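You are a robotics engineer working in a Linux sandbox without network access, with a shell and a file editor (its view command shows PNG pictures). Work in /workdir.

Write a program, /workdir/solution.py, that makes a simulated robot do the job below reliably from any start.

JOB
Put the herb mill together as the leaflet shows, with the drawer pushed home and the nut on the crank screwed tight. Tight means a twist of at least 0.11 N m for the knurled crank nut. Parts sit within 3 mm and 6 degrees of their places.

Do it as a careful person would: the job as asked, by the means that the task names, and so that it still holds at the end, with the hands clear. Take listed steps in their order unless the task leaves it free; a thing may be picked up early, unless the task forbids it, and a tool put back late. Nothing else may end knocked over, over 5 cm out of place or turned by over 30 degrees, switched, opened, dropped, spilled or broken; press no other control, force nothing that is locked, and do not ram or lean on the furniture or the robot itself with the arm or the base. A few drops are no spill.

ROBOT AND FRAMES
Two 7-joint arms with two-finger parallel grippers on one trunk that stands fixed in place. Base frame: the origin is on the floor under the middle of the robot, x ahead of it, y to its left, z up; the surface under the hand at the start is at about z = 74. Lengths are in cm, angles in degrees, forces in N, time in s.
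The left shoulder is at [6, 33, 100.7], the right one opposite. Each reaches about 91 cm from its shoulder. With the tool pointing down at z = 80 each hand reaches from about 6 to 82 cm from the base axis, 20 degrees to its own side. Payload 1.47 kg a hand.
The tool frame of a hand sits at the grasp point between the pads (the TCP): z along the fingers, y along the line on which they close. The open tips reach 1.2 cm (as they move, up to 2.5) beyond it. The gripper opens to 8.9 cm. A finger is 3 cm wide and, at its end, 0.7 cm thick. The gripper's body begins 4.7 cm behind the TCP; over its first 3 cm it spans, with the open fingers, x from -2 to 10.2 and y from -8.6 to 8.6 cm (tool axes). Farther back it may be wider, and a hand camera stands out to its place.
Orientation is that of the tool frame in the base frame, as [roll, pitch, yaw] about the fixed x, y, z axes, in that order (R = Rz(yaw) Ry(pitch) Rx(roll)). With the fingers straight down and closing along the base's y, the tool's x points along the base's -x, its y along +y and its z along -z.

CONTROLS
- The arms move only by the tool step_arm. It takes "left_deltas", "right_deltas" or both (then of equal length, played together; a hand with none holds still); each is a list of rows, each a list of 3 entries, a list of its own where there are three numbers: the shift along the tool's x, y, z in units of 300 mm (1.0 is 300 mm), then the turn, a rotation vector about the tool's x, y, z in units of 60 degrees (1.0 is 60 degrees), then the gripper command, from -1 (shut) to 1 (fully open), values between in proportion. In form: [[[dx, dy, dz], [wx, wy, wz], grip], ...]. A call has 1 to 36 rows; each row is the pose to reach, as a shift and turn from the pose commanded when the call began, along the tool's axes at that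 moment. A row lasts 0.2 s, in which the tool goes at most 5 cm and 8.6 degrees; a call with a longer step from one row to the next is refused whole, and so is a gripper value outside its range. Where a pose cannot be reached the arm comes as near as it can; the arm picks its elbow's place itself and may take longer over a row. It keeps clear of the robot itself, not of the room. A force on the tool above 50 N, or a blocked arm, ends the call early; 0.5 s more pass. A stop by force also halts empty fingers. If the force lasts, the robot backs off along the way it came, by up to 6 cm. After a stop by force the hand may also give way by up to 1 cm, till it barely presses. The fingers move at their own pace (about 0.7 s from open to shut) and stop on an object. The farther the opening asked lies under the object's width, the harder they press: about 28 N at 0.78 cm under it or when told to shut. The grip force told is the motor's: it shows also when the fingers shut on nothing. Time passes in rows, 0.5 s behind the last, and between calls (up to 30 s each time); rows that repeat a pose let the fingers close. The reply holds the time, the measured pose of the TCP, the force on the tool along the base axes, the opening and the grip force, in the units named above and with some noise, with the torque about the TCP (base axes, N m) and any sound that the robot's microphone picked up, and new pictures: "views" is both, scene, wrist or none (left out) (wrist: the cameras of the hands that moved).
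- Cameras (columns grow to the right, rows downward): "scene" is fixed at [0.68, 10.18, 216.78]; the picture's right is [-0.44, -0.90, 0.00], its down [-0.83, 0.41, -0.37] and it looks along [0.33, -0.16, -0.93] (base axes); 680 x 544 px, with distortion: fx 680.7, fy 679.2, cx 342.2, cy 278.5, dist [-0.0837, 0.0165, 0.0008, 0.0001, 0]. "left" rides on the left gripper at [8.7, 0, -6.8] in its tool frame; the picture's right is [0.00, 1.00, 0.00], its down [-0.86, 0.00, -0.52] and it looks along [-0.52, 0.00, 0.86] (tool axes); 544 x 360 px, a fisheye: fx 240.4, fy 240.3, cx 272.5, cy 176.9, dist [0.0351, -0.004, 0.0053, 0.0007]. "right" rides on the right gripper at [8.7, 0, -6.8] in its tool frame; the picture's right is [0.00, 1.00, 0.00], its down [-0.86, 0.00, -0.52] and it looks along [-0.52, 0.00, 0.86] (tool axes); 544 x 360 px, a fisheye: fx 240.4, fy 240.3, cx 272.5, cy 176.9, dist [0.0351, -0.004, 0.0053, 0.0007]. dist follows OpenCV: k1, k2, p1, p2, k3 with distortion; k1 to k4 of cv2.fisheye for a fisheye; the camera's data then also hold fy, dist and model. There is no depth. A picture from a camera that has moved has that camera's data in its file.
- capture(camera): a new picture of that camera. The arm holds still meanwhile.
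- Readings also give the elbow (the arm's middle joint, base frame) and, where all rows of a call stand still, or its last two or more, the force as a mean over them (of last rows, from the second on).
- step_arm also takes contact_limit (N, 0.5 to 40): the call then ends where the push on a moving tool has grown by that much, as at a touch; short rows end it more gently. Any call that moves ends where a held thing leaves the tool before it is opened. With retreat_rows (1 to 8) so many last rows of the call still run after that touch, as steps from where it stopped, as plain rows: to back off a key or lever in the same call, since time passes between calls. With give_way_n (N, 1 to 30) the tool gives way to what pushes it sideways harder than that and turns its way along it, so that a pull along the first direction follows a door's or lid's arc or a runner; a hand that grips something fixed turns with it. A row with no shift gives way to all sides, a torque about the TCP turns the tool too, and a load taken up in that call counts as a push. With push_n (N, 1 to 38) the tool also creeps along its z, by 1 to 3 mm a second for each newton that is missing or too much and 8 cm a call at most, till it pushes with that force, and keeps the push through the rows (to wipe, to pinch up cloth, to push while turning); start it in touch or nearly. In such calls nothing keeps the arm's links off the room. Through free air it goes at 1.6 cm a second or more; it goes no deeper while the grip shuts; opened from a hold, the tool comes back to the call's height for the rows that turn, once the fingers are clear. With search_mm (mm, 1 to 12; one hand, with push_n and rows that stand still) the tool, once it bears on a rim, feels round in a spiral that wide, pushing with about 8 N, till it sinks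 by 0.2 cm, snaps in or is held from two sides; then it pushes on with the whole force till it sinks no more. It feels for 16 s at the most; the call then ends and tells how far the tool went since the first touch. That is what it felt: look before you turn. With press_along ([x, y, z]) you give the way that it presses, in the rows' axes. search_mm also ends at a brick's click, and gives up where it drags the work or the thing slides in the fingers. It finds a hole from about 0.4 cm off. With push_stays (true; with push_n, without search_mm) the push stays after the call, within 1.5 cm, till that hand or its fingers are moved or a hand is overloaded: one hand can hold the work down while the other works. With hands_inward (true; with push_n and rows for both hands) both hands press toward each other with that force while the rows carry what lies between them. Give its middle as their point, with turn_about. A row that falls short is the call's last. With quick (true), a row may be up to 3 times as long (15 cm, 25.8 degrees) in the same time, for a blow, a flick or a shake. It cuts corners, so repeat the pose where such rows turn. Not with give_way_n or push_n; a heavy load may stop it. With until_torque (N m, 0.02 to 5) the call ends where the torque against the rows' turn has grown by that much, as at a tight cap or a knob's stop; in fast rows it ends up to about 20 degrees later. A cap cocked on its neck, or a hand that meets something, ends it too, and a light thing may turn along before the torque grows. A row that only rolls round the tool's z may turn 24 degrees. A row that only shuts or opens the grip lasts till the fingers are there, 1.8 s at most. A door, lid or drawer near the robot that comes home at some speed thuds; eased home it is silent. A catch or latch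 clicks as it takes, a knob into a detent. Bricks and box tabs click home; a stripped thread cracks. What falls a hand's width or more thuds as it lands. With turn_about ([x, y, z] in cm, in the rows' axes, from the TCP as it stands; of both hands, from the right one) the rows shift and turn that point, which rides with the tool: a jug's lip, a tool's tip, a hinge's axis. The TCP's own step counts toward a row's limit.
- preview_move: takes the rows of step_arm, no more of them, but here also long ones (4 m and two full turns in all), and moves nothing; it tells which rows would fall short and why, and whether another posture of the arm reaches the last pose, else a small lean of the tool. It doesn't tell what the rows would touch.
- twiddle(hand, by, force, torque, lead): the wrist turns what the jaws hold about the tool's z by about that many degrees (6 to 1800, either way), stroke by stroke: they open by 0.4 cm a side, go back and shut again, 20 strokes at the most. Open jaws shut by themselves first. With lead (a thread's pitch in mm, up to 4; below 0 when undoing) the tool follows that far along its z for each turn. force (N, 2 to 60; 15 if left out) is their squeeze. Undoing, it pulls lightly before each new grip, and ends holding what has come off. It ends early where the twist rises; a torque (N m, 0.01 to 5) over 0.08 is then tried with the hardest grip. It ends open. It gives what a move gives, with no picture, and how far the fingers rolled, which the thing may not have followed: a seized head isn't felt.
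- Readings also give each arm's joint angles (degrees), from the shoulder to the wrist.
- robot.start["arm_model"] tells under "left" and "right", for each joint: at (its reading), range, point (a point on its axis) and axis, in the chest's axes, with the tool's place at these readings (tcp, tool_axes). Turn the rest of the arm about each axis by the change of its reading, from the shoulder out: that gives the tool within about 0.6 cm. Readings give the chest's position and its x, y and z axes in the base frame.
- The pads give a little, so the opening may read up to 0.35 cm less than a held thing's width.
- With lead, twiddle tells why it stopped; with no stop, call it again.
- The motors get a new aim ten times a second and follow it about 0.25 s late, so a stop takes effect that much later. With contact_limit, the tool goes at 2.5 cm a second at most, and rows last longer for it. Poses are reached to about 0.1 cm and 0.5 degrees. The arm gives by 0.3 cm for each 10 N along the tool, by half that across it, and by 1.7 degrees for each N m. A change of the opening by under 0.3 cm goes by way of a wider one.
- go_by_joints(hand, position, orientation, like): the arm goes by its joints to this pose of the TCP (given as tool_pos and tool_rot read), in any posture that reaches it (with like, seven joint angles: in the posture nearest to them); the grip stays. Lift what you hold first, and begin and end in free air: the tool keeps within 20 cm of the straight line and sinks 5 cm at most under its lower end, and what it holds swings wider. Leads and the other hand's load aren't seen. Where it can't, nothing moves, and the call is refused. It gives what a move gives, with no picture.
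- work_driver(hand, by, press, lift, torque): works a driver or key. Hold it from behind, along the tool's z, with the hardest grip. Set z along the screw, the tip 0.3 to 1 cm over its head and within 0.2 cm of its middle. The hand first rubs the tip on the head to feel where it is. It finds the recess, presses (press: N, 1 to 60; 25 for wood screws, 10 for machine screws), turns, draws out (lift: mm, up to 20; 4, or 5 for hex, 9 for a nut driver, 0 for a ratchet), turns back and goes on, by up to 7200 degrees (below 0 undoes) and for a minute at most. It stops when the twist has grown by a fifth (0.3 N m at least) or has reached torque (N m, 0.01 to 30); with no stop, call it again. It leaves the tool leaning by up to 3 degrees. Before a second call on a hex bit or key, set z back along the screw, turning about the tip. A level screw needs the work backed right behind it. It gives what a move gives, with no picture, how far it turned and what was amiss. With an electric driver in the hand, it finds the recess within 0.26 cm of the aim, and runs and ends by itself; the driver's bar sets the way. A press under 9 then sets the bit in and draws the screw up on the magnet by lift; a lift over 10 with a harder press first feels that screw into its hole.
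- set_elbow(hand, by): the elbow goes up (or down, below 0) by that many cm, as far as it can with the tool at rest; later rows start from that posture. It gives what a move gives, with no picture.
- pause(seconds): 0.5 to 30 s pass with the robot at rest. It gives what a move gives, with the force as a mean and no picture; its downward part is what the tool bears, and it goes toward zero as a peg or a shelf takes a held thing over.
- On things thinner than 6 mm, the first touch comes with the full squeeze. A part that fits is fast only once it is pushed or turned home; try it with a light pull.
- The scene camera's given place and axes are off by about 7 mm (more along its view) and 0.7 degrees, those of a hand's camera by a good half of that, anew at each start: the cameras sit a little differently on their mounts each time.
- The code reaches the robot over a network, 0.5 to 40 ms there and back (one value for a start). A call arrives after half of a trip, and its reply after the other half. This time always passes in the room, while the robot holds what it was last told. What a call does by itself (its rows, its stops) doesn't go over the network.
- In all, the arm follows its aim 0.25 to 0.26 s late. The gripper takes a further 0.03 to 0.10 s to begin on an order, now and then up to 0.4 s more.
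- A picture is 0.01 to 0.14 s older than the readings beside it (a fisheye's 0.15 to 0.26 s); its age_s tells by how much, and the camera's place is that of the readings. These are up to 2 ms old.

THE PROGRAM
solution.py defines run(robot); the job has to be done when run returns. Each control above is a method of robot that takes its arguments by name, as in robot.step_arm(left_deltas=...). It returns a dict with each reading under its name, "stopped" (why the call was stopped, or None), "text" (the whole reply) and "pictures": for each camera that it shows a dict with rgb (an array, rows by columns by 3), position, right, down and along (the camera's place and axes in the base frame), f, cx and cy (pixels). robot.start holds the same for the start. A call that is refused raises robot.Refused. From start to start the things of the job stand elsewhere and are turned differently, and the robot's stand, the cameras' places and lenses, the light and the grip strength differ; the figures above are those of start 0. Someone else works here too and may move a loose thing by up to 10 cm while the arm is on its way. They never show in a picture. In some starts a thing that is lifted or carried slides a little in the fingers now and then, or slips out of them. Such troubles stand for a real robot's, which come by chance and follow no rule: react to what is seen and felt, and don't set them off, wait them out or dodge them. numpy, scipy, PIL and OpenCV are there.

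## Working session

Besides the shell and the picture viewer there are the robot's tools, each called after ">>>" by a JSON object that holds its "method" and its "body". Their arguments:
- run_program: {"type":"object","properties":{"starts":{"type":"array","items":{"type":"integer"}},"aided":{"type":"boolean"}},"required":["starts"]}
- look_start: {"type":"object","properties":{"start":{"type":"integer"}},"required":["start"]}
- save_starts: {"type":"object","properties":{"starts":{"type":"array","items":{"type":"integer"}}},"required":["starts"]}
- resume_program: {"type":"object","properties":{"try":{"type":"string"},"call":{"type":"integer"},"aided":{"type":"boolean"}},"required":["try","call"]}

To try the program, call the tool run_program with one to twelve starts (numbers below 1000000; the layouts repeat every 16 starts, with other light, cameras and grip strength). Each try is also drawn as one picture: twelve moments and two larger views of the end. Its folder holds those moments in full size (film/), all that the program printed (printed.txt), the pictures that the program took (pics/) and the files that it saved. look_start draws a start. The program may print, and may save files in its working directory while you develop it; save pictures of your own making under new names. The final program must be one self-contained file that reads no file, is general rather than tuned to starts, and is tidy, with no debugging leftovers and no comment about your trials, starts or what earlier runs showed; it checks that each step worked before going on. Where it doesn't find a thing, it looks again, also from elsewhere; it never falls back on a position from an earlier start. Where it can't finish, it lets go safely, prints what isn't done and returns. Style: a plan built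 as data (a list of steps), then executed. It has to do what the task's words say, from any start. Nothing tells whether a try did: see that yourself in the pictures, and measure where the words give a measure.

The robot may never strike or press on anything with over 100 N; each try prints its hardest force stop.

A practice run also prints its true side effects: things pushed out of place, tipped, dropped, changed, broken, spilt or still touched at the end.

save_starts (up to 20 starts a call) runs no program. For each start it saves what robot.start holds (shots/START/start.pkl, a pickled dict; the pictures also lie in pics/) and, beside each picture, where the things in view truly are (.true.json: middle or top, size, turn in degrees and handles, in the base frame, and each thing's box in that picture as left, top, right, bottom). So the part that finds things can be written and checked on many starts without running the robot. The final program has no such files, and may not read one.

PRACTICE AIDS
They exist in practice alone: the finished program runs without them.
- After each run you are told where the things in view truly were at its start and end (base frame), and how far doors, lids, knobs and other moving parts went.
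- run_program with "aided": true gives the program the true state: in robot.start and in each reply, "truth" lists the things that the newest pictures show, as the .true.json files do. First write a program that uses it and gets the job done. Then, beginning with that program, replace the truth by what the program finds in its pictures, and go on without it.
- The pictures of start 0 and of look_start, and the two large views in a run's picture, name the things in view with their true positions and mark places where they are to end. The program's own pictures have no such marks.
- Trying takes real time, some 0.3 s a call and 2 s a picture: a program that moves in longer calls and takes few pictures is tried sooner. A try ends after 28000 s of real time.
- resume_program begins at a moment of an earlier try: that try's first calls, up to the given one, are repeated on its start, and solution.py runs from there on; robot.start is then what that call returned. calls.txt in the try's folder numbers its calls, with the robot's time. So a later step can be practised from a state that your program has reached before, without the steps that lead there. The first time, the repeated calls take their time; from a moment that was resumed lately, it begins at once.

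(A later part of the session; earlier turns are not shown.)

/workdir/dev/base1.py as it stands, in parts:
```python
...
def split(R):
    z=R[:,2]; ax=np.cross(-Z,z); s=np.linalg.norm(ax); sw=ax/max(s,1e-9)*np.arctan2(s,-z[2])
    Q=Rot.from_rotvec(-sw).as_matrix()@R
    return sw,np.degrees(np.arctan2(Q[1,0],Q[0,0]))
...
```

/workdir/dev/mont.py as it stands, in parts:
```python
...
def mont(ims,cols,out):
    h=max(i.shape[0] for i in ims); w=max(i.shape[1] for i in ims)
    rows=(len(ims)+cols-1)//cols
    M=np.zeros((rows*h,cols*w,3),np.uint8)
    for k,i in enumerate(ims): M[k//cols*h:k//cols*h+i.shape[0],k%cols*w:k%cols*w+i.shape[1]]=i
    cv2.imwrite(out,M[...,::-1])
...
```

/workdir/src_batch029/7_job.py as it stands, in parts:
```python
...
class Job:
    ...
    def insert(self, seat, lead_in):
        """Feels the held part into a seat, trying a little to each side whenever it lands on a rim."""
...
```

```bash
cd /workdir && cat src/7_job.py | sed -n 380,720p
```

```text
    def fetch(self, name, seats):
        """Takes a part so that it can be fitted, setting it down once in between if need be."""
        scene = self.scene
        for _ in range(6):
            self.glance(name)
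            goals = {hand: [(0, seat) for seat in seats()] for hand in hands_for(name)}
            if (is_flat(scene.pose(name)) or name == SPINDLE) and self.pick(name, goals, fitting=True):
                return
            self.set_aside(name, scene.pose(BODY), self.runway())
        raise Setback(f"the {name} cannot be taken the right way")

    def present(self):
        """Holds the part in front of its seat and measures it and the mill together. Returns the seat."""
        grasp, scene = self.held, self.scene
        self.bring(grasp.hand, approach_of(grasp.name, grasp.goal, True)[1] @ grasp.tool)
        planned, before = grasp.tool, scene.pose(BODY)
        view = self.check_in_hand()
        slide = inverse(planned) @ grasp.tool
        if norm(turn_of(slide)) > 7 or norm(origin(slide)) > 1:
            raise Setback(f"the {grasp.name} has slid in the fingers")
        self.check_body(view, [(SHAPES[grasp.name], view.tool @ inverse(grasp.tool))])
        return scene.pose(BODY) @ inverse(before) @ grasp.goal

    # the steps of the plan

    def make_room(self):
        """Brings the body to where both hands reach it and clears the table in front of its mouth."""
        scene = self.scene
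        for _ in range(12):
            body = scene.pose(BODY)
            site, push = plan_site(scene)
            area = work_area(body, site)
            crowd = in_the_way(scene, area, [SPINDLE] if push else [SPINDLE, DRAWER])
            if crowd:
                self.glance(crowd[0])
                self.set_aside(crowd[0], site, area | (norm(CELLS - origin(site)) < 19))
            elif push:
                self.draw_body(site, *push)
            else:
                return
        raise Setback("the body is not yet within reach")

    def draw_body(self, site, hand, start, end):
        arms = self.arms
        self.bring(hand, shift(z=HOVER) @ start, PUSH_OPENING)
        self.check_body(self.shoot(hand))
        self.descend(hand, start, PUSH_OPENING, "the fingers did not get behind the body")
        stopped = arms.move(hand, end, step=0.6)
        back = origin(start) - origin(end)
        for goal in 2 * [shift(*2.2 * back / norm(back)) @ arms.aim[hand]]:
            arms.move(hand, goal, step=1)
        arms.nudge(hand, HOVER * UP)
        self.scene.poses[BODY] = site
        if stopped:
            raise Setback(f"drawing the body ended early: {stopped}")
        self.study_body(site)

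    def slide_drawer_in(self):
        scene, arms = self.scene, self.arms
        self.make_room()
        self.fetch(DRAWER, lambda: seats_of(DRAWER, scene.pose(BODY)))
        if in_the_way(scene, self.runway(), [SPINDLE]):
            raise Setback("something lies in front of the mouth")
        seat, hand = self.present() @ shift(z=0.06), self.held.hand
        self.insert(seat @ shift(y=-8.4), 0.9)
        deep = seat @ shift(y=-DRAWER_RELEASE) @ self.held.tool
        for _ in range(3):
            left = (origin(deep) - origin(arms.pose(hand))) @ seat[:3, 1]
            if left > 0.5:
                arms.nudge(hand, left * seat[:3, 1], step=0.3, give_way_n=1.5, contact_limit=10)
                self.check_hold()
        left = (origin(deep) - origin(arms.pose(hand))) @ seat[:3, 1]
        if left > 1:
            arms.nudge(hand, (left - 7) * seat[:3, 1], step=0.5, give_way_n=1.5)
            raise Setback("the drawer jams")
        scene.seat(DRAWER, seat @ shift(y=-DRAWER_RELEASE - left, z=-0.06))
        self.release()

    def push_drawer_home(self):
        """Shut fingers push on the knob till the drawer stops."""
        scene, arms = self.scene, self.arms
        body = scene.pose(BODY)
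        home = seats_of(DRAWER, body)[0]
        options = [(hand, pointing(yaw_of(body) + yaw)) for hand in HANDS for yaw in (-90, 90)]
        heights, cloud = scene.heights(0.75, scene.mill()), hand_cloud(0.0)
        points = place(scene.pose(DRAWER), (0, -8.3, 3.7)), place(home, (0, -7.55, 3.7))
        for hand, down in sorted(options, key=lambda option: norm(origin(arms.aim[option[0]]) - origin(home))):
            start, end = (shift(*point) @ down for point in points)
            if all(reachable(hand, pose) and lift_needed(heights, hand, pose, cloud) < 0 for pose in (start, end)):
                break
        else:
            raise Setback("no hand gets behind the knob")
        self.descend(hand, start, 0.0, "the fingers did not get behind the knob")
        for limit in (8, 12):
            arms.move(hand, shift(*0.8 * body[:3, 1]) @ end, step=0.3, contact_limit=limit)
            left = (origin(end) - origin(arms.pose(hand))) @ body[:3, 1]
            if left < 0.2:
                break
        arms.nudge(hand, -1.5 * body[:3, 1])
        arms.nudge(hand, (HOVER + 2) * UP)
        scene.seat(DRAWER, home @ shift(y=-max(left, 0)))
        view = self.look(hand, place(home, (0, -7, 3)), 20, scene.mill())
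        pose, support = scene.measure(DRAWER, [view], scene.pose(DRAWER), (0.1, 0.5, 0.05, 0.3, 0.3, 0.3), pivot=home)
        if support < 0.35 or origin(inverse(home) @ pose)[1] < -0.25:
            raise Setback("the drawer is not home")

    def mount(self, name):
        """Puts a part on the mill from above."""
        scene = self.scene
        if name in scene.seated:
            return
        self.fetch(name, lambda: self.crank_seats() if name == CRANK else seats_of(name, scene.pose(BODY)))
        seat, hand = self.present(), self.held.hand
        self.insert(seat, PARTS[name].lead_in)
        placed = self.arms.pose(hand) @ inverse(self.held.tool)
        seat = standing(*(origin(placed) + origin(seat))[:2] / 2, yaw_of(placed), seat[2, 3])
        scene.seat(name, seat)
        self.release(max(TABLE + 23 - self.arms.aim[hand][2, 3], HOVER))
        self.check_seat(name, self.shoot(hand), seat @ turn(y=CRANK_SAG) if name == CRANK else seat)

    def crank_seats(self):
        """The crank goes on the square in any turn that leaves room for the finger that will block it."""
        body = self.scene.pose(BODY)
        seats = seats_of(CRANK, standing(*origin(body)[:2], yaw_of(self.scene.pose(SPINDLE))))
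        return [seat for seat in seats if abs(wrap(yaw_of(seat) - BLOCKER_BEARINGS[0])) > 40]

    def stroke_start(self, point):
        return bearing("right", point) + 58

    def start_nut(self):
        """Sets the nut on the thread, turns it on and pulls lightly to feel that it has caught."""
        scene, arms = self.scene, self.arms
        self.fetch(NUT, lambda: seats_of(NUT, scene.pose(BODY)))
        grasp = self.held
        grasp.goal = grasp.goal @ turn(z=self.stroke_start(origin(grasp.goal)) - yaw_of(grasp.goal @ grasp.tool))
        entry = self.present() @ shift(z=THREAD_START)
        self.insert(entry, 0.9)
        for _ in range(2):
            arms.move("right", arms.aim["right"] @ turn(z=STROKE / 2), push_n=3)
        down = arms.aim["right"]
        caught = arms.nudge("right", 0.45 * UP, step=0.1, contact_limit=2)
        self.check_hold()
        if not caught:
            arms.nudge("right", 2 * UP)
            raise Setback("the nut has not caught the thread")
        arms.move("right", down)
        scene.seat(NUT, standing(*origin(down @ inverse(grasp.tool))[:2], z=entry[2, 3] - PITCH * STROKE / 360))
        self.release()

    def find_crank(self):
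        """Looks down on the mill and measures where the nut is and where the crank points from under it."""
        scene = self.scene
        view = self.look("right", place(scene.pose(BODY), PARTS[CRANK].seat), 19, scene.mill())
        nut, support = scene.measure(NUT, [view], scene.pose(NUT), (0.3, 0.3, 0.05, 0, 0, 0), (8, 5, 3, 2, 2))
        if support < 0.4:
            raise Setback("the nut is not to be seen on the spindle")
        scene.seat(NUT, nut)
        hub = shift(*origin(nut)[:2], TABLE + PARTS[CRANK].seat[2])
        starts = [hub @ turn(z=yaw) @ turn(y=CRANK_SAG / 2) for yaw in range(0, 360, 10)]
        fits = [scene.measure(CRANK, [view], pose, (0.1, 0.1, 0.05, 1, 3, 5), (8, 5, 3, 2), pose) for pose in starts]
        crank, support = max(fits, key=lambda found: found[1])
        if support < 0.37:
            raise Setback("the crank is not to be seen on the mill")
        scene.seat(CRANK, crank)

    def reach_for_nut(self):
        nut, grip = origin(self.scene.pose(NUT)), PARTS[NUT].grips[0]
        tool = shift(*nut) @ grip.tool(self.stroke_start(nut))
        self.travel({"right": shift(z=HOVER) @ tool}, grip.opening)
        if self.arms.move("right", tool, step=0.5, contact_limit=4):
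            self.arms.nudge("right", HOVER * UP)
            raise Setback("the fingers met something on their way to the nut")
        self.arms.home_in("right", tool)
        return tool

    def stroke(self, tool, angle, sink, **options):
        """Takes the nut afresh at the start of the wrist's range and turns it clockwise."""
        arms, grip = self.arms, PARTS[NUT].grips[0]
        if angle_between(arms.aim["right"][:3, 0], tool[:3, 0]) > 2:
            arms.set_grip("right", grip.width + 0.9)
            arms.move("right", tool, swing=22)
        arms.set_grip("right", 0)
        if abs(arms.width("right") - grip.width) > 0.35:
            raise Setback("the fingers missed the nut")
        return arms.move("right", shift(z=-sink) @ tool @ turn(z=angle), **options)

    def leave_nut(self):
        self.arms.set_grip("right", PARTS[NUT].grips[0].opening)
        self.arms.nudge("right", (HOVER + 2) * UP)

    def tighten_nut(self):
        """The left hand holds a finger in the way of the crank's knob while the right one screws."""
        scene, arms = self.scene, self.arms
        self.find_crank()
        axis, crank = origin(scene.pose(BODY)), yaw_of(scene.pose(CRANK))
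        side = next(angle for angle in BLOCKER_BEARINGS if abs(wrap(crank - angle)) > 29)
        tips = axis + 5.5 * towards(side) + 19.6 * UP
        blocker = shift(*tips) @ pointing(side, leaning(70, side + 180)) @ shift(z=-tip(0))
        outside = shift(*12 * towards(side) + 2 * UP) @ blocker
        self.park("right")
        self.travel({"left": outside}, 0.0)
        try:
            if arms.move("left", blocker, step=1, contact_limit=4):
                raise Setback("the left hand met something on its way to the crank")
            tool = self.reach_for_nut()
            try:
                self.run_nut_down(tool)
            finally:
                self.leave_nut()
        finally:
            arms.nudge("left", 0.5 * towards(side - 90))
            arms.move("left", outside, step=1.5)

    def run_nut_down(self, tool):
        scene, arms = self.scene, self.arms
        seat_level = TABLE + PARTS[NUT].seat[2]
        for _ in range(22):
            sink = np.clip(scene.pose(NUT)[2, 3] - seat_level, 0, PITCH * STROKE / 360)
            stopped = self.stroke(tool, STROKE, sink, swing=22, until_torque=0.1)
            if stopped:
                break
            tool = shift(z=-sink) @ tool
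            scene.seat(NUT, shift(z=-sink) @ scene.pose(NUT))
        for _ in range(3):
            stopped = arms.twiddle("right", by=720, force=15, torque=TIGHT, lead=10 * PITCH)
            if "torque asked" in str(stopped):
                scene.seat(NUT, standing(*origin(scene.pose(NUT))[:2], z=seat_level))
                return
        raise Setback("the nut does not get tight")

    def turn_crank(self):
        """Turns the crank, by the nut and in the tightening sense, to where the leaflet shows it."""
        scene = self.scene
        for _ in range(5):
            self.find_crank()
            angle = wrap(yaw_of(scene.pose(CRANK)) - yaw_of(scene.pose(BODY)) - CRANK_END - 170) + 170
            if abs(angle) < 1.5:
                return
            tool = self.reach_for_nut()
            try:
                self.stroke(tool, min(angle, STROKE), 0, swing=8)
            finally:
                self.leave_nut()
        raise Setback("the crank does not point the right way")

    def inspect(self):
        """A last look at the finished mill."""
        scene = self.scene
        views = [self.look(hand, place(scene.pose(BODY), (0, 0, 14)), 24, scene.mill(), lean=lean)
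                 for hand, lean in (("right", 5), ("left", 5))]
        for name in (HOPPER, COVER, CRANK, NUT):
            seat = seats_of(name, scene.pose(BODY))[0]
            pose, support = scene.measure(name, views, seat, (0.3, 0.3, 0.02, 2, 2, 5), pivot=seat)
            if support < 0.35 or norm(origin(pose) - origin(seat)) > 0.4:
                raise Setback(f"the {name} is not in its place")

    def clear_hands(self):
        for hand in HANDS:
            self.park(hand)

    # setbacks

    def recover(self):
        """Puts down what a hand still holds and looks at the whole table again."""
        if self.held:
            self.unload()
        self.survey()

    def unload(self):
        grasp, scene = self.held, self.scene
        scene.poses[grasp.name] = self.arms.pose(grasp.hand) @ inverse(grasp.tool)
        spots = plan_spots(scene, grasp.name, scene.pose(BODY), self.runway())[grasp.hand]
        spots = [(cost, goal) for cost, goal in spots if not (grasp.sag and grasp.name == SPINDLE and is_flat(goal))]
        scene.forget(grasp.name)
        goals = (plan_goal(grasp, spots, scene.heights(0.75), False, tipping) for tipping in TIPPINGS)
        grasp.goal = next((goal for goal in goals if goal is not None), None)
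        if grasp.goal is None:
            self.let_go()
        else:
            self.put_down()

    def let_go(self):
        """Lowers whatever is still held until it rests on something, and opens the hand."""
        if self.held:
            self.arms.nudge(self.held.hand, -30 * UP, step=0.5, contact_limit=3)
            self.scene.lose(self.held.name, self.arms.pose(self.held.hand) @ inverse(self.held.tool))
            self.release()


# ----------------------------------------------------------------------------------------- plan

@dataclass(frozen=True)
class Step:
    task: str
    skill: object
    arguments: tuple = ()


PLAN = [
    Step("find the body and the parts", Job.survey),
    Step("slide the drawer into the body", Job.slide_drawer_in),
    Step("push the drawer home", Job.push_drawer_home),
    Step("seat the ring burr in the notches", Job.mount, (RING,)),
    Step("set the spindle through the ring", Job.mount, (SPINDLE,)),
    Step("put the hopper on", Job.mount, (HOPPER,)),
    Step("put the cover on", Job.mount, (COVER,)),
    Step("put the crank on the square", Job.mount, (CRANK,)),
    Step("start the nut on its thread", Job.start_nut),
    Step("screw the nut tight", Job.tighten_nut),
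    Step("turn the crank to the side", Job.turn_crank),
    Step("check the finished mill", Job.inspect),
    Step("take the hands away", Job.clear_hands),
]
ATTEMPTS = 20


def attempt(job, step):
    """Does one step, looking again and repeating it after a setback. Returns whether it worked."""
    for count in range(ATTEMPTS):
        job.sidestep = SIDESTEPS[count // 2 % len(SIDESTEPS)]
        try:
            if count and step.skill is not Job.survey:
                job.recover()
            step.skill(job, *step.arguments)
            return True
        except (Setback, job.robot.Refused) as setback:
            print(f"{step.task}: {setback}")
    return False


def run(robot):
    job = Job(robot)
    for index, step in enumerate(PLAN):
        if not attempt(job, step):
            print("Not done: " + "; ".join(left.task for left in PLAN[index:-1]))
            with suppress(Setback, robot.Refused):
                job.let_go()
                job.clear_hands()
            return
    print("The herb mill is put together.")
```

```bash
cd /workdir && cat src/5_scene.py src/3b_hunt.py
```

```text
# ---------------------------------------------------------------------------------------- scene

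SEARCH_ORDER = (SPINDLE, DRAWER, HOPPER, COVER, CRANK, RING, NUT)

# The doubt about a pose in a fit: three shifts and three turns.
FLAT, FREE = (0.5, 0.5, 0, 0, 0, 5), (0.5, 0.5, 0.4, 6, 6, 5)
NEAR, SLIDING = (0.03, 0.03, 0.02, 0.5, 0.5, 0.5), (0.3, 0.03, 0.4, 0.5, 5, 0.5)

# Points on the label of the body's front, and points on the dark rim to both sides of it.
LABEL = np.array([[[side * x, -5.47, z] for side, x, z in product((1, -1), np.linspace(*span, 6), (7.5, 7.8, 8.1, 8.4))]
                  for span in ((0.3, 3.2), (4.2, 5))])


def is_flat(pose):
    return tilt_of(pose) < 0.1


def stamp(heights, points):
    np.maximum.at(heights, cells_of(points), points[:, 2])


def area_of(points, margin=0.0):
    """The cells of the table under the convex hull of some points."""
    area = np.zeros(GRID, np.uint8)
    cv2.fillConvexPoly(area, cv2.convexHull(np.stack(cells_of(points)[::-1], axis=-1).astype(np.int32)), 1)
    return cv2.dilate(area, disc(margin)) > 0


def label_evidence(views, body):
    """Above zero if the brass label that marks the front is on the -y face, below if that face is plain."""
    points, evidence = place(body, LABEL), 0.0
    for view in views:
        sight = origin(view.eye) - points.mean(axis=(0, 1))
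        weight = 30 * (-(sight @ body[:3, 1]) / norm(sight) - 0.2) / norm(sight)
        if weight > 0 and view.shows(points.reshape(-1, 3)).all():
            label, beside = view.colours(view.project(points)).mean(axis=1)
            evidence += weight * ((label - beside) @ [1, 1, -2] / (beside.sum() + 30) - 0.1)
    return evidence


class Scene:
    """What has been seen of the table and the things on it."""

    def __init__(self):
        self.poses = {}
        self.seated = {}
        self.fallen = {}
        self.boards = []
        self.stand = None
        self.complete = False
        self.ground = np.full(GRID, TABLE, np.float32)
        self.table = np.ones(GRID, bool)
        self.bare = np.zeros(GRID, bool)

    def pose(self, name):
        """Loose things are kept in the base frame, seated parts in the body's."""
        return self.poses[BODY] @ self.seated[name] if name in self.seated else self.poses[name]

    def seat(self, name, pose):
        self.poses.pop(name, None)
        self.seated[name] = inverse(self.poses[BODY]) @ pose

    def forget(self, name):
        self.poses.pop(name, None)
        self.seated.pop(name, None)

    def lose(self, name, pose):
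        """Notes that a part lies in some unknown way near a pose."""
        self.fallen[name] = place(pose, SHAPES[name].middle)

    def loose(self):
        return [name for name in self.poses if name != BODY]

    def mill(self):
        return [BODY, *self.seated]

    def movable(self):
        """Everything but a spindle that waits in its stand: there is no other place to put that."""
        return [name for name in self.poses if name != SPINDLE] + list(self.seated)

    def things(self, without=()):
        things = [(SHAPES[name], self.pose(name)) for name in [*self.poses, *self.seated] if name not in without]
        return things if self.stand is None else things + [(STAND, self.stand)]

    def heights(self, margin, without=()):
        """The top of everything on the table, widened by a margin."""
        heights = self.ground.copy()
        for shape, pose in self.things(without):
            stamp(heights, place(pose, shape.skin(0.2)))
        return cv2.dilate(heights, disc(margin))

    def ceiling(self):
        """What a travelling hand stays above. Parts not yet found may be anywhere."""
        return np.maximum(self.heights(2.0), np.float32(TABLE + (0 if self.complete else TALLEST_PART)))

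    def map_table(self, views):
        """Finds the table top, the wall beside it, the leaflet and the two boards."""
        overview = Overview(views, [place(pose, shape.points) for shape, pose in self.things(self.loose())])
        foreign = overview.foreign()
        wood = cv2.morphologyEx(np.uint8(foreign < 0.3), cv2.MORPH_OPEN, disc(1))
        _, patches, sizes, _ = cv2.connectedComponentsWithStats(wood)
        if len(sizes) < 2:
            raise Setback("the table top is not in view")
        self.bare = patches == 1 + sizes[1:, cv2.CC_STAT_AREA].argmax()
        self.table = area_of(CELLS[self.bare])
        self.ground = np.full(GRID, TABLE, np.float32)
        self.map_wall()
        self.map_leaflet(overview, foreign)
        self.map_boards(overview)

    def map_boards(self, overview):
        found = overview.search_shape(BOARD, [standing(0, 0, yaw) for yaw in range(0, 180, 3)], self.table, 2)
        self.boards = [fit(overview.views, BOARD, pose, FLAT, (4, 3, 2))[0] for score, pose in found if score > 0.5]
        for board in self.boards:
            outside = (np.abs(place(inverse(board), CELLS)) - BOARD.high)[..., :2].max(axis=-1)
            self.ground[outside < 0.1] = TABLE + BOARD_RIM
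            self.ground[outside < -0.6] = TABLE + BOARD_FLOOR

    def map_wall(self):
        rows = np.flatnonzero((np.abs(CELLS[:, 0, 0] - 60) < 16) & self.table.any(axis=1))
        edge = np.polyfit(CELLS[rows, 0, 0], [CELLS[row, self.table[row], 1].max() for row in rows], 1)
        self.ground[CELLS[..., 1] > np.maximum(np.polyval(edge, CELLS[..., 0]), 56)] = TABLE + WALL_TOP

    def map_leaflet(self, overview, foreign):
        """The leaflet stands behind the work and leans back. Its foot has wood in front and at both ends."""
        chart = np.pad(2 * foreign - 1, BORDER)
        sheet = [(x, y, 0) for x in (0.5, 1.5, 3) for y in range(-20, 21, 2)]
        around = [(-x, y, 0) for x, y, _ in sheet] + [(x, y, 0) for x in (-1, 0, 1) for y in (-23, -22, 22, 23)]
        opposite = -chart

        def terms(pose):
            return [(chart, p[:2]) for p in place(pose, sheet)] + [(opposite, p[:2]) for p in place(pose, around)]

        allowed = self.table & (CELLS[..., 0] > 70)
        for score, foot in overview.search([standing(0, 0, yaw) for yaw in range(-20, 21, 2)], terms, allowed, 1):
            if score > 0.5:
                x, y, _ = np.moveaxis(place(inverse(foot), CELLS), -1, 0)
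                under = (np.abs(y) < 22) & (x > -0.5)
                self.ground[under] = TABLE + np.minimum(2 * x[under] + 2, LEAFLET_TOP)

    def search_body(self, views):
        """Where the body roughly stands. Its turn is known up to quarter turns, unless it was seen before."""
        starts = [standing(0, 0, yaw) for yaw in range(0, 90, 5)]
        for score, body in Overview(views).search_shape(SHAPES[BODY], starts, self.table, 1):
            if score > 0.24:
                before = yaw_of(self.poses.get(BODY, body))
                return body @ turn(z=90 * round(wrap(before - yaw_of(body)) / 90))
        return None

    def best_turn(self, name, views, pose, covers):
        """Turns a nearly round thing about its axis till its small features match."""
        detail, turns = DETAILS[name]
        trials = [fit(views, detail, pose @ turn(z=by), (0, 0, 0, 0, 0, 3), (2,),
                      [*covers, (SHAPES[name], pose @ turn(z=by))], pose) for by in turns]
        return max(trials, key=lambda trial: trial[1])[0]

    def measure(self, name, views, pose, slack, reaches=(5, 3, 2, 2), pivot=None, held=()):
        """Fits one thing to the views, minding what stands in front of it. Returns its pose and support."""
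        covers = [(shape, at) for shape, at in [*self.things([name]), *held] if norm(origin(at) - origin(pose)) < 25]
        pivot = shift(*place(pose, SHAPES[name].middle)) if pivot is None else pivot
        return fit(views, SHAPES[name], pose, slack, reaches, covers, pivot)

    def in_plain_sight(self, name, view):
        """Whether a thing is near, seen from well above and not behind another."""
        points, eye = place(self.pose(name), SHAPES[name].points[::5]), origin(view.eye)
        sight = eye - points.mean(axis=0)
        seen = view.shows(points)
        for shape, at in self.things([name]):
            seen &= ~shape.hides(place(inverse(at), points), place(inverse(at), eye))
        return seen.mean() > 0.7 and norm(sight) < 40 and sight[2] > 0.65 * norm(sight)

    def over_body(self):
        return area_of(place(self.pose(BODY), Box(5.45, 5.45, 0).corners()))

    def lay_flat(self, name, pose):
        """The pose in which a part stands on the table, a board or its stand."""
        ground = self.ground[cells_of(place(pose, SHAPES[name].middle))] - TABLE
        floor = STAND_FLOOR if name == SPINDLE else BOARD_FLOOR if ground > 0.4 else 0
        return standing(*origin(pose)[:2], yaw_of(pose), TABLE + floor)

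    def clashes(self, name, pose):
        skin = place(pose, SHAPES[name].skin(0.4))
        return any(shape.holds(place(inverse(at), skin), 0.1).mean() > 0.03
                   for shape, at in self.things([name]) if shape is not STAND or name != SPINDLE)

    def match(self, name, views, pose):
        """Fits a part freely, and standing flat if that is as good. Returns (support, pose)."""
        middle = place(pose, [SHAPES[name].middle])
        views = sorted((view for view in views if view.shows(middle)[0]),
                       key=lambda view: norm(origin(view.eye) - middle[0]))[:4]
        if not views:
            return 0.0, pose
        pose, support = self.measure(name, views, pose, FREE, (4, 3, 2, 2))
        flat = self.lay_flat(name, pose)
        if tilt_of(pose) < 15 and abs(pose[2, 3] - flat[2, 3]) < 1.5:
            level = tilt_of(pose) < 2.5 and abs(pose[2, 3] - flat[2, 3]) < 0.45
            flat, flat_support = self.measure(name, views, flat, FLAT, (2, 2))
            if flat_support > support - (0.15 if level else 0.05):
                return max(support, flat_support), flat
        return support, pose

    def find_part(self, name, overview, area, hints):
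        """The best match for a part that stands about upright in an area, as (support, pose)."""
        shape = SHAPES[name]
        yaws = np.arange(0, 360, 80 / norm(shape.high - shape.low)) if name in (DRAWER, CRANK) else (0,)
        floors = (STAND_FLOOR,) if name == SPINDLE else (0, BOARD_FLOOR)
        starts = [lying(name, np.eye(4), 0, 0, yaw, TABLE + floor) for yaw in yaws for floor in floors]
        found = [pose for _, pose in overview.search_shape(shape, starts, area, 10) if not self.clashes(name, pose)]
        matches = [self.match(name, overview.views, pose) for pose in hints + found[:4]]
        return max(matches, key=lambda match: match[0], default=(0.0, None))

    def start_hunt(self, name, views):
        """Edges on the leaflet, the wall, the stand and the rims of the boards tell nothing about a lost part."""
        rims = cv2.morphologyEx(self.ground, cv2.MORPH_GRADIENT, disc(0.25)) > 0.1
        dull = rims | (self.ground > TABLE + 2) | (cv2.erode(np.uint8(self.table), disc(2)) == 0)
        ignored = [np.c_[CELLS[dull][:, :2], np.minimum(self.ground[dull], TABLE + LEAFLET_TOP)]]
        ignored += [] if self.stand is None else [place(self.stand, STAND.skin(0.2))]
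        strays = [Strays(view, self.things([name]), np.vstack(ignored)) for view in views]
        return Hunt(SHAPES[name], strays, self.heights(0.25, [name]))

    def suspects(self, name, views):
        """The few spots at which the views show most signs of something unknown."""
        hunt, density = self.start_hunt(name, views), np.zeros(GRID)
        area = self.table & (cv2.dilate(self.ground, disc(2)) < TABLE + 2)
        density[area] = hunt.density(area)
        peaks = np.argwhere((density == cv2.dilate(density, disc(5))) & (density > 0.01))
        peaks = sorted(map(tuple, peaks), key=lambda cell: -density[cell])[:3]
        return [np.r_[CELLS[cell][:2], hunt.heights[cell] + 1.5] for cell in peaks]

    def hunt(self, name, views, point, radius):
        """The likeliest poses of a part near a point, however it lies or leans, as (score, support, pose)."""
        shape, things, hunt = SHAPES[name], self.things([name]), self.start_hunt(name, views)
        area = norm((CELLS - point)[..., :2]) < radius
        poses = hunt.search(area, [np.eye(4), *PARTS[name].fallen], 5)
        if self.over_body()[cells_of(point)]:
            poses += seats_of(name, self.pose(BODY))
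        if name == SPINDLE and self.stand is not None and norm((origin(self.stand) - point)[:2]) < radius:
            poses.append(self.stand)
        if name == RING:
            poses += [pose @ shift(z=2 * shape.middle[2]) @ UPSIDE_DOWN for pose in poses[:1]]
            poses = [self.best_turn(RING, views, self.match(RING, views, pose)[1], things) for pose in poses]
        matches = [self.match(name, views, pose) for pose in poses]
        hits = [(hunt.score_of(pose), support, pose) for support, pose in matches]
        return sorted(hits, key=lambda hit: -hit[0] * hit[1])

    def note(self, name, pose):
        """Enters a part that has been found, be it loose, in its stand or in its seat."""
        self.poses[name] = pose
        self.fallen.pop(name, None)
        if name != NUT and tilt_of(pose) < 10 and norm(origin(pose) - place(self.pose(BODY), PARTS[name].seat)) < 0.3:
            self.seat(name, pose)
        elif name == SPINDLE and is_flat(pose):
            self.square_with_board()

    def square_with_board(self):
        """The spindle's square is too small to make out. In its stand it is taken to be square with the board."""
        x, y, z = origin(self.poses[SPINDLE])
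        board = min(self.boards, key=lambda pose: norm(origin(pose) - (x, y, z)), default=np.eye(4))
        self.stand = self.poses[SPINDLE] = standing(x, y, yaw_of(board), z)

    def find_parts(self, views):
        """Finds the upright loose parts anew. Returns the names of those not found.

        Of the parts that have fallen, only the spindle cannot be mistaken for upright when it is not.
        """
        earlier = {name: self.poses.pop(name) for name in self.loose()}
        overview = Overview(views, [place(pose, shape.points) for shape, pose in self.things() if shape is not STAND])
        area = self.table & (self.ground < TABLE + 2) & ~self.over_body()
        sought = [name for name in SEARCH_ORDER if name not in self.seated]
        for name in (name for name in sought if name not in self.fallen or name == SPINDLE):
            support, pose = self.find_part(name, overview, area, [earlier[name]] if name in earlier else [])
            if support > 0.5:
                self.note(name, pose)
        return [name for name in sought if name not in self.poses]


@lru_cache(maxsize=None)
def sketches(shape, count=200, size=40):
    """A shape's visible edges from all round: the directions, a few points and tangents for each, and a weight."""
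    z, angle = np.linspace(-0.995, 0.995, count), 2.4 * np.arange(count)
    directions = np.c_[np.sqrt(1 - z ** 2) * np.cos(angle), np.sqrt(1 - z ** 2) * np.sin(angle), z]
    edges, lengths = [], []
    for direction in directions:
        eye = shape.middle + 25 * direction
        points, along = shape.edges(eye)
        seen = np.flatnonzero(~shape.hides(points, eye) & (np.abs(along @ direction) < 0.85))
        chosen = seen[np.linspace(0, len(seen) - 1, size).astype(int)]
        edges.append([points[chosen] - shape.middle, along[chosen]])
        lengths.append(len(seen))
    return directions.astype(np.float32), np.array(edges, np.float32), np.array(lengths) / np.mean(lengths)


class Strays:
    """The sharp edges in a view that neither a known thing nor the ignored points account for."""

    def __init__(self, view, things, ignored):
        self.view, self.eye, self.fields = view, np.float32(origin(view.eye)), {}
        known, depth = np.zeros(view.framed.shape, np.uint8), np.full(view.framed.shape, 50, np.float32)
        for shape, pose in things:
            skin = place(pose, shape.skin(0.2))
            known[view.pixels_of(view.match(shape, pose, 2, things)[0])] = 1
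            np.minimum.at(depth, view.pixels_of(skin), norm(skin - self.eye))
        usable = view.framed & ~view.covered_by(view.fingers)
        self.depth = np.where(usable, cv2.erode(depth, np.ones((3, 3))) + 0.8, 0)
        known[view.pixels_of(ignored[self.sees(ignored)])] = 1
        edges = np.dstack(edge_field(view.image, 1))
        slope = np.sqrt(norm(edges)) + 1e-6
        clarity = np.clip((slope - 0.7 * cv2.GaussianBlur(slope, (0, 0), 3) - 0.012) / 0.03, 0, 1)
        self.edges = edges * (clarity * (usable & (cv2.dilate(known, np.ones((5, 5))) == 0)) / slope ** 2)[..., None]

    def sees(self, points):
        return norm(points - self.eye) < self.depth[self.view.pixels_of(points)]

    def density(self, points):
        """How many stray edges there are round each point, and whether the point is in sight."""
        seen = self.sees(points)
        return seen * cv2.GaussianBlur(norm(self.edges), (0, 0), 10)[self.view.pixels_of(points)], seen

    def score(self, shape, middles, turns, blur):
        """How well many poses of a shape agree with the edges, and whether each is in the picture."""
        if blur not in self.fields:
            field = cv2.GaussianBlur(self.edges, (0, 0), blur) * max(blur, 1.2)
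            self.fields[blur] = field / np.maximum(norm(field), 1)[..., None]
        view, scores = self.view, np.zeros(len(middles))
        framed = view.framed[view.pixels_of(middles)]
        middles, turns = middles[framed], turns[framed]
        directions, edges, weights = sketches(shape)
        nearest = (np.einsum("ni,nij->nj", self.eye - middles, turns) @ directions.T).argmax(axis=1)
        back = np.ascontiguousarray(turns.transpose(0, 2, 1))
        points = edges[nearest, 0] @ back + middles[:, None]
        moves = np.stack([view.project(middles + 0.1 * axis) - view.project(middles) for axis in np.eye(3)], axis=1)
        u, v = np.moveaxis(edges[nearest, 1] @ (back @ np.float32(moves)), -1, 0)
        pixels = view.pixels_of(points)
        cosine, sine = np.moveaxis(self.fields[blur][pixels], -1, 0)
        agreement = ((u * u - v * v) * cosine + 2 * u * v * sine) / (u * u + v * v + 1e-9)
        seen = norm(points - self.eye) < self.depth[pixels]
        scores[framed] = weights[nearest] * np.mean(seen * (agreement - 0.1), axis=1)
        return scores, framed


class Hunt:
    """Seeks a shape that rests on something and may be turned any way.

    Many poses are drawn where there are stray edges; the best of them are varied in ever smaller steps.
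    """
    DRAWS = 36000
    ROUNDS = (1200, 0.6, 4), (600, 0.45, 3), (300, 0.3, 2), (100, 0.2, 1.5), (40, 0.12, 1), (20, 0.08, 1)
    chance = np.random.default_rng(0)

    def __init__(self, shape, strays, heights):
        self.shape, self.strays, self.heights = shape, strays, cv2.erode(heights, disc(0.6))
        self.hull = np.float32(shape.points[::len(shape.points) // 80 + 1] - shape.middle)
        self.size = norm(self.hull).max()

    def score(self, middles, turns, blur):
        total, count = np.sum([each.score(self.shape, middles, turns, blur) for each in self.strays], axis=0)
        return total / np.maximum(count, 3)

    def score_of(self, pose):
        return self.score(place(pose, [self.shape.middle]), pose[None, :3, :3], 1)[0]

    def drop(self, spots, turns, blur):
        """Lets each pose down till it touches. Returns rows of its middle and its score."""
        rows = []
        for first in range(0, len(spots), 4000):
            at, matrices = spots[first:first + 4000], np.float32(turns[first:first + 4000].as_matrix())
            points = self.hull @ matrices.transpose(0, 2, 1)
            levels = np.max(self.heights[cells_of(points[..., :2] + at[:, None])] - points[..., 2], axis=1)
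            middles = np.float32(np.c_[at, levels])
            rows.append(np.c_[middles, self.score(middles, matrices, blur)])
        return np.vstack(rows)

    def density(self, area):
        points = np.c_[CELLS[area][:, :2], self.heights[area] + 1.5]
        total, count = np.sum([each.density(points) for each in self.strays], axis=0)
        return total / (count + 1)

    def draw(self, area, attitudes):
        odds = (self.density(area) + 0.01) ** 2
        spots = self.chance.choice(CELLS[area][:, :2], self.DRAWS, p=odds / odds.sum())
        yaws, rolls = self.chance.uniform(0, 2 * np.pi, (2, self.DRAWS // 2, 1)) * UP
        rests = np.array(attitudes)[self.chance.integers(len(attitudes), size=len(yaws)), :3, :3]
        at_rest = Rotation.from_rotvec(yaws) * Rotation.from_matrix(rests) * Rotation.from_rotvec(rolls)
        return spots, Rotation.concatenate([at_rest, Rotation.random(len(yaws), self.chance)])

    def search(self, area, attitudes, count):
        """The best few poses in an area that differ from each other."""
        spots, turns = self.draw(area, attitudes)
        for kept, step, blur in self.ROUNDS:
            rows = self.drop(spots, turns, blur)
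            order = np.argsort(-rows[:, 3])
            traits = np.c_[rows[:, :3], self.size * turns.apply(UP) / 2][order]
            leaders = order[np.sort(np.unique(np.round(traits / 1.2), axis=0, return_index=True)[1])[:kept]]
            parents = np.tile(leaders, 12 + 600 // kept)
            steps = step * self.chance.normal(size=(len(parents), 5))
            steps[:len(leaders)] = 0
            spots = rows[parents, :2] + steps[:, :2]
            ranked, turns = turns[order], Rotation.from_rotvec(steps[:, 2:] / self.size) * turns[parents]
        chosen = [0]
        for index, trait in enumerate(traits):
            if len(chosen) < count and norm(traits[chosen] - trait).min() > 0.8:
                chosen.append(index)
        return [shift(*traits[i, :3]) @ turn(*ranked[i].as_rotvec(degrees=True)) @ shift(*-self.shape.middle)
                for i in chosen]
```

```bash
cd /workdir && ls runs/029_start197/pics | sed -n 55,140p | tr '\n' ' '; sed -n 260,340p runs/029_start197/calls.txt | tr '\n' ';'; ls runs/029_start197/film; cat dev/mont.py
```

```text
092_left.json 092_left.png 093_right.json 093_right.png 096_left.json 096_left.png 097_right.json 097_right.png 099_left.json 099_left.png 1000_left.json 1000_left.png 1002_left.json 1002_left.png 1004_left.json 1004_left.png 1006_left.json 1006_left.png 1008_left.json 1008_left.png 100_right.json 100_right.png 1010_left.json 1010_left.png 1012_left.json 1012_left.png 1014_left.json 1014_left.png 1016_left.json 1016_left.png 1018_left.json 1018_left.png 1020_left.json 1020_left.png 1022_left.json 1022_left.png 1024_left.json 1024_left.png 1026_left.json 1026_left.png 1028_left.json 1028_left.png 102_left.json 102_left.png 1031_right.json 1031_right.png 1033_right.json 1033_right.png 1035_right.json 1035_right.png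 1039_left.json 1039_left.png 103_right.json 103_right.png 1041_left.json 1041_left.png 1043_left.json 1043_left.png 1046_left.json 1046_left.png 1047_right.json 1047_right.png 1049_left.json 1049_left.png 1050_right.json 1050_right.png 1052_left.json 1052_left.png 1053_right.json 1053_right.png 1055_left.json 1055_left.png 1056_right.json 1056_right.png 1061_left.json 1061_left.png 1062_right.json 1062_right.png 1064_left.json 1064_left.png 1065_right.json 1065_right.png 1067_left.json 1067_left.png 1068_right.json 1068_right.png 260 446.9 s step_arm;261 447.0 s capture;262 449.8 s step_arm;263 449.8 s capture;264 454.0 s step_arm;265 454.0 s capture;266 460.7 s step_arm;267 460.7 s capture;268 463.5 s step_arm;269 463.6 s capture;270 467.5 s step_arm;271 467.6 s capture;272 474.1 s step_arm;273 474.1 s capture;274 477.5 s step_arm;275 477.5 s capture;276 481.7 s step_arm;277 481.7 s capture;278 488.6 s step_arm;279 488.6 s capture;280 491.2 s step_arm;281 491.2 s capture;282 495.2 s step_arm;283 495.2 s capture;284 501.9 s step_arm;285 501.9 s capture;286 503.9 s step_arm;287 503.9 s capture;288 507.1 s step_arm;289 507.1 s capture;290 514.3 s step_arm;291 514.4 s capture;292 518.4 s step_arm;293 518.4 s capture;294 522.2 s step_arm;295 522.2 s capture;296 529.3 s step_arm;297 529.4 s capture;298 531.9 s step_arm;299 532.0 s capture;300 535.9 s step_arm;301 536.0 s capture;302 542.5 s step_arm;303 542.5 s capture;304 545.1 s step_arm;305 545.1 s capture;306 548.9 s step_arm;307 548.9 s capture;308 555.0 s step_arm;309 558.1 s step_arm;310 558.2 s capture;311 558.2 s capture;312 561.8 s step_arm;313 561.8 s capture;314 561.9 s capture;315 565.0 s step_arm;316 565.0 s capture;317 565.1 s capture;318 568.1 s step_arm;319 568.1 s capture;320 568.1 s capture;321 571.5 s step_arm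;322 571.5 s capture;323 571.5 s capture;324 581.9 s step_arm;325 586.3 s step_arm;326 586.3 s capture;327 589.7 s step_arm;328 589.7 s capture;329 593.9 s step_arm;330 593.9 s capture;331 600.6 s step_arm;332 600.7 s capture;333 603.4 s step_arm;334 603.5 s capture;335 607.6 s step_arm;336 607.7 s capture;337 613.9 s step_arm;338 613.9 s capture;339 616.7 s step_arm;340 616.7 s capture;00_0s.png
01_95s.png
02_211s.png
03_332s.png
04_641s.png
05_989s.png
06_1356s.png
07_1858s.png
08_2549s.png
09_2979s.png
10_3486s.png
11_4064s.png
import sys,pickle,cv2,numpy as np
def mont(ims,cols,out):
    h=max(i.shape[0] for i in ims); w=max(i.shape[1] for i in ims)
    rows=(len(ims)+cols-1)//cols
    M=np.zeros((rows*h,cols*w,3),np.uint8)
    for k,i in enumerate(ims): M[k//cols*h:k//cols*h+i.shape[0],k%cols*w:k%cols*w+i.shape[1]]=i
    cv2.imwrite(out,M[...,::-1])
def crop(im,c,r,s):
    return cv2.resize(cv2.getRectSubPix(im,(2*r+1,2*r+1),(float(c[0]),float(c[1]))),None,fx=s,fy=s,interpolation=cv2.INTER_CUBIC)
```

```bash
cd /workdir && ls runs/029_start197/pics/*.png | xargs -n1 basename | sort -n | awk -F_ '$1>=180 && $1<=330' | tr '\n' ' '; cat > /tmp/m197.py <<'E'
import sys,glob,os,cv2,numpy as np
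sys.path.insert(0,'dev')
from mont import mont
run,a,b,out=sys.argv[1],int(sys.argv[2]),int(sys.argv[3]),sys.argv[4]
fs=sorted([f for f in glob.glob(f'runs/{run}/pics/*.png') if a<=int(os.path.basename(f).split('_')[0])<=b and (len(sys.argv)<6 or sys.argv[5] in f)],key=lambda f:int(os.path.basename(f).split('_')[0]))
ims=[]
for f in fs[:12]:
    im=cv2.imread(f)[...,::-1].copy(); cv2.putText(im,os.path.basename(f),(5,20),0,0.6,(255,255,0),2); ims.append(im)
mont(ims,3,out)
E
cat runs/029_start197/pics/092_left.json
```

```text
189_right.png 192_right.png 201_right.png 210_right.png 213_left.png 215_left.png 225_left.png 227_left.png 276_left.png 277_right.png 280_left.png 281_right.png 283_left.png 284_right.png 286_left.png 287_right.png 291_left.png 294_left.png 296_left.png 298_left.png 300_left.png 302_left.png 305_left.png 307_left.png 309_left.png 311_left.png 313_left.png 315_left.png 318_left.png 320_left.png 322_left.png 324_left.png 326_left.png 328_left.png {"position": [48.24, 42.27, 110.68], "right": [0.0082, -1.0, 0.002], "down": [-0.9999, -0.0082, 0.0132], "along": [-0.0132, -0.0021, -0.9999], "f": 240.4, "cx": 272.5, "cy": 176.9, "fy": 240.3, "dist": [0.0351, -0.004, 0.0053, 0.0007], "model": "fisheye", "age_s": 0.211}
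```

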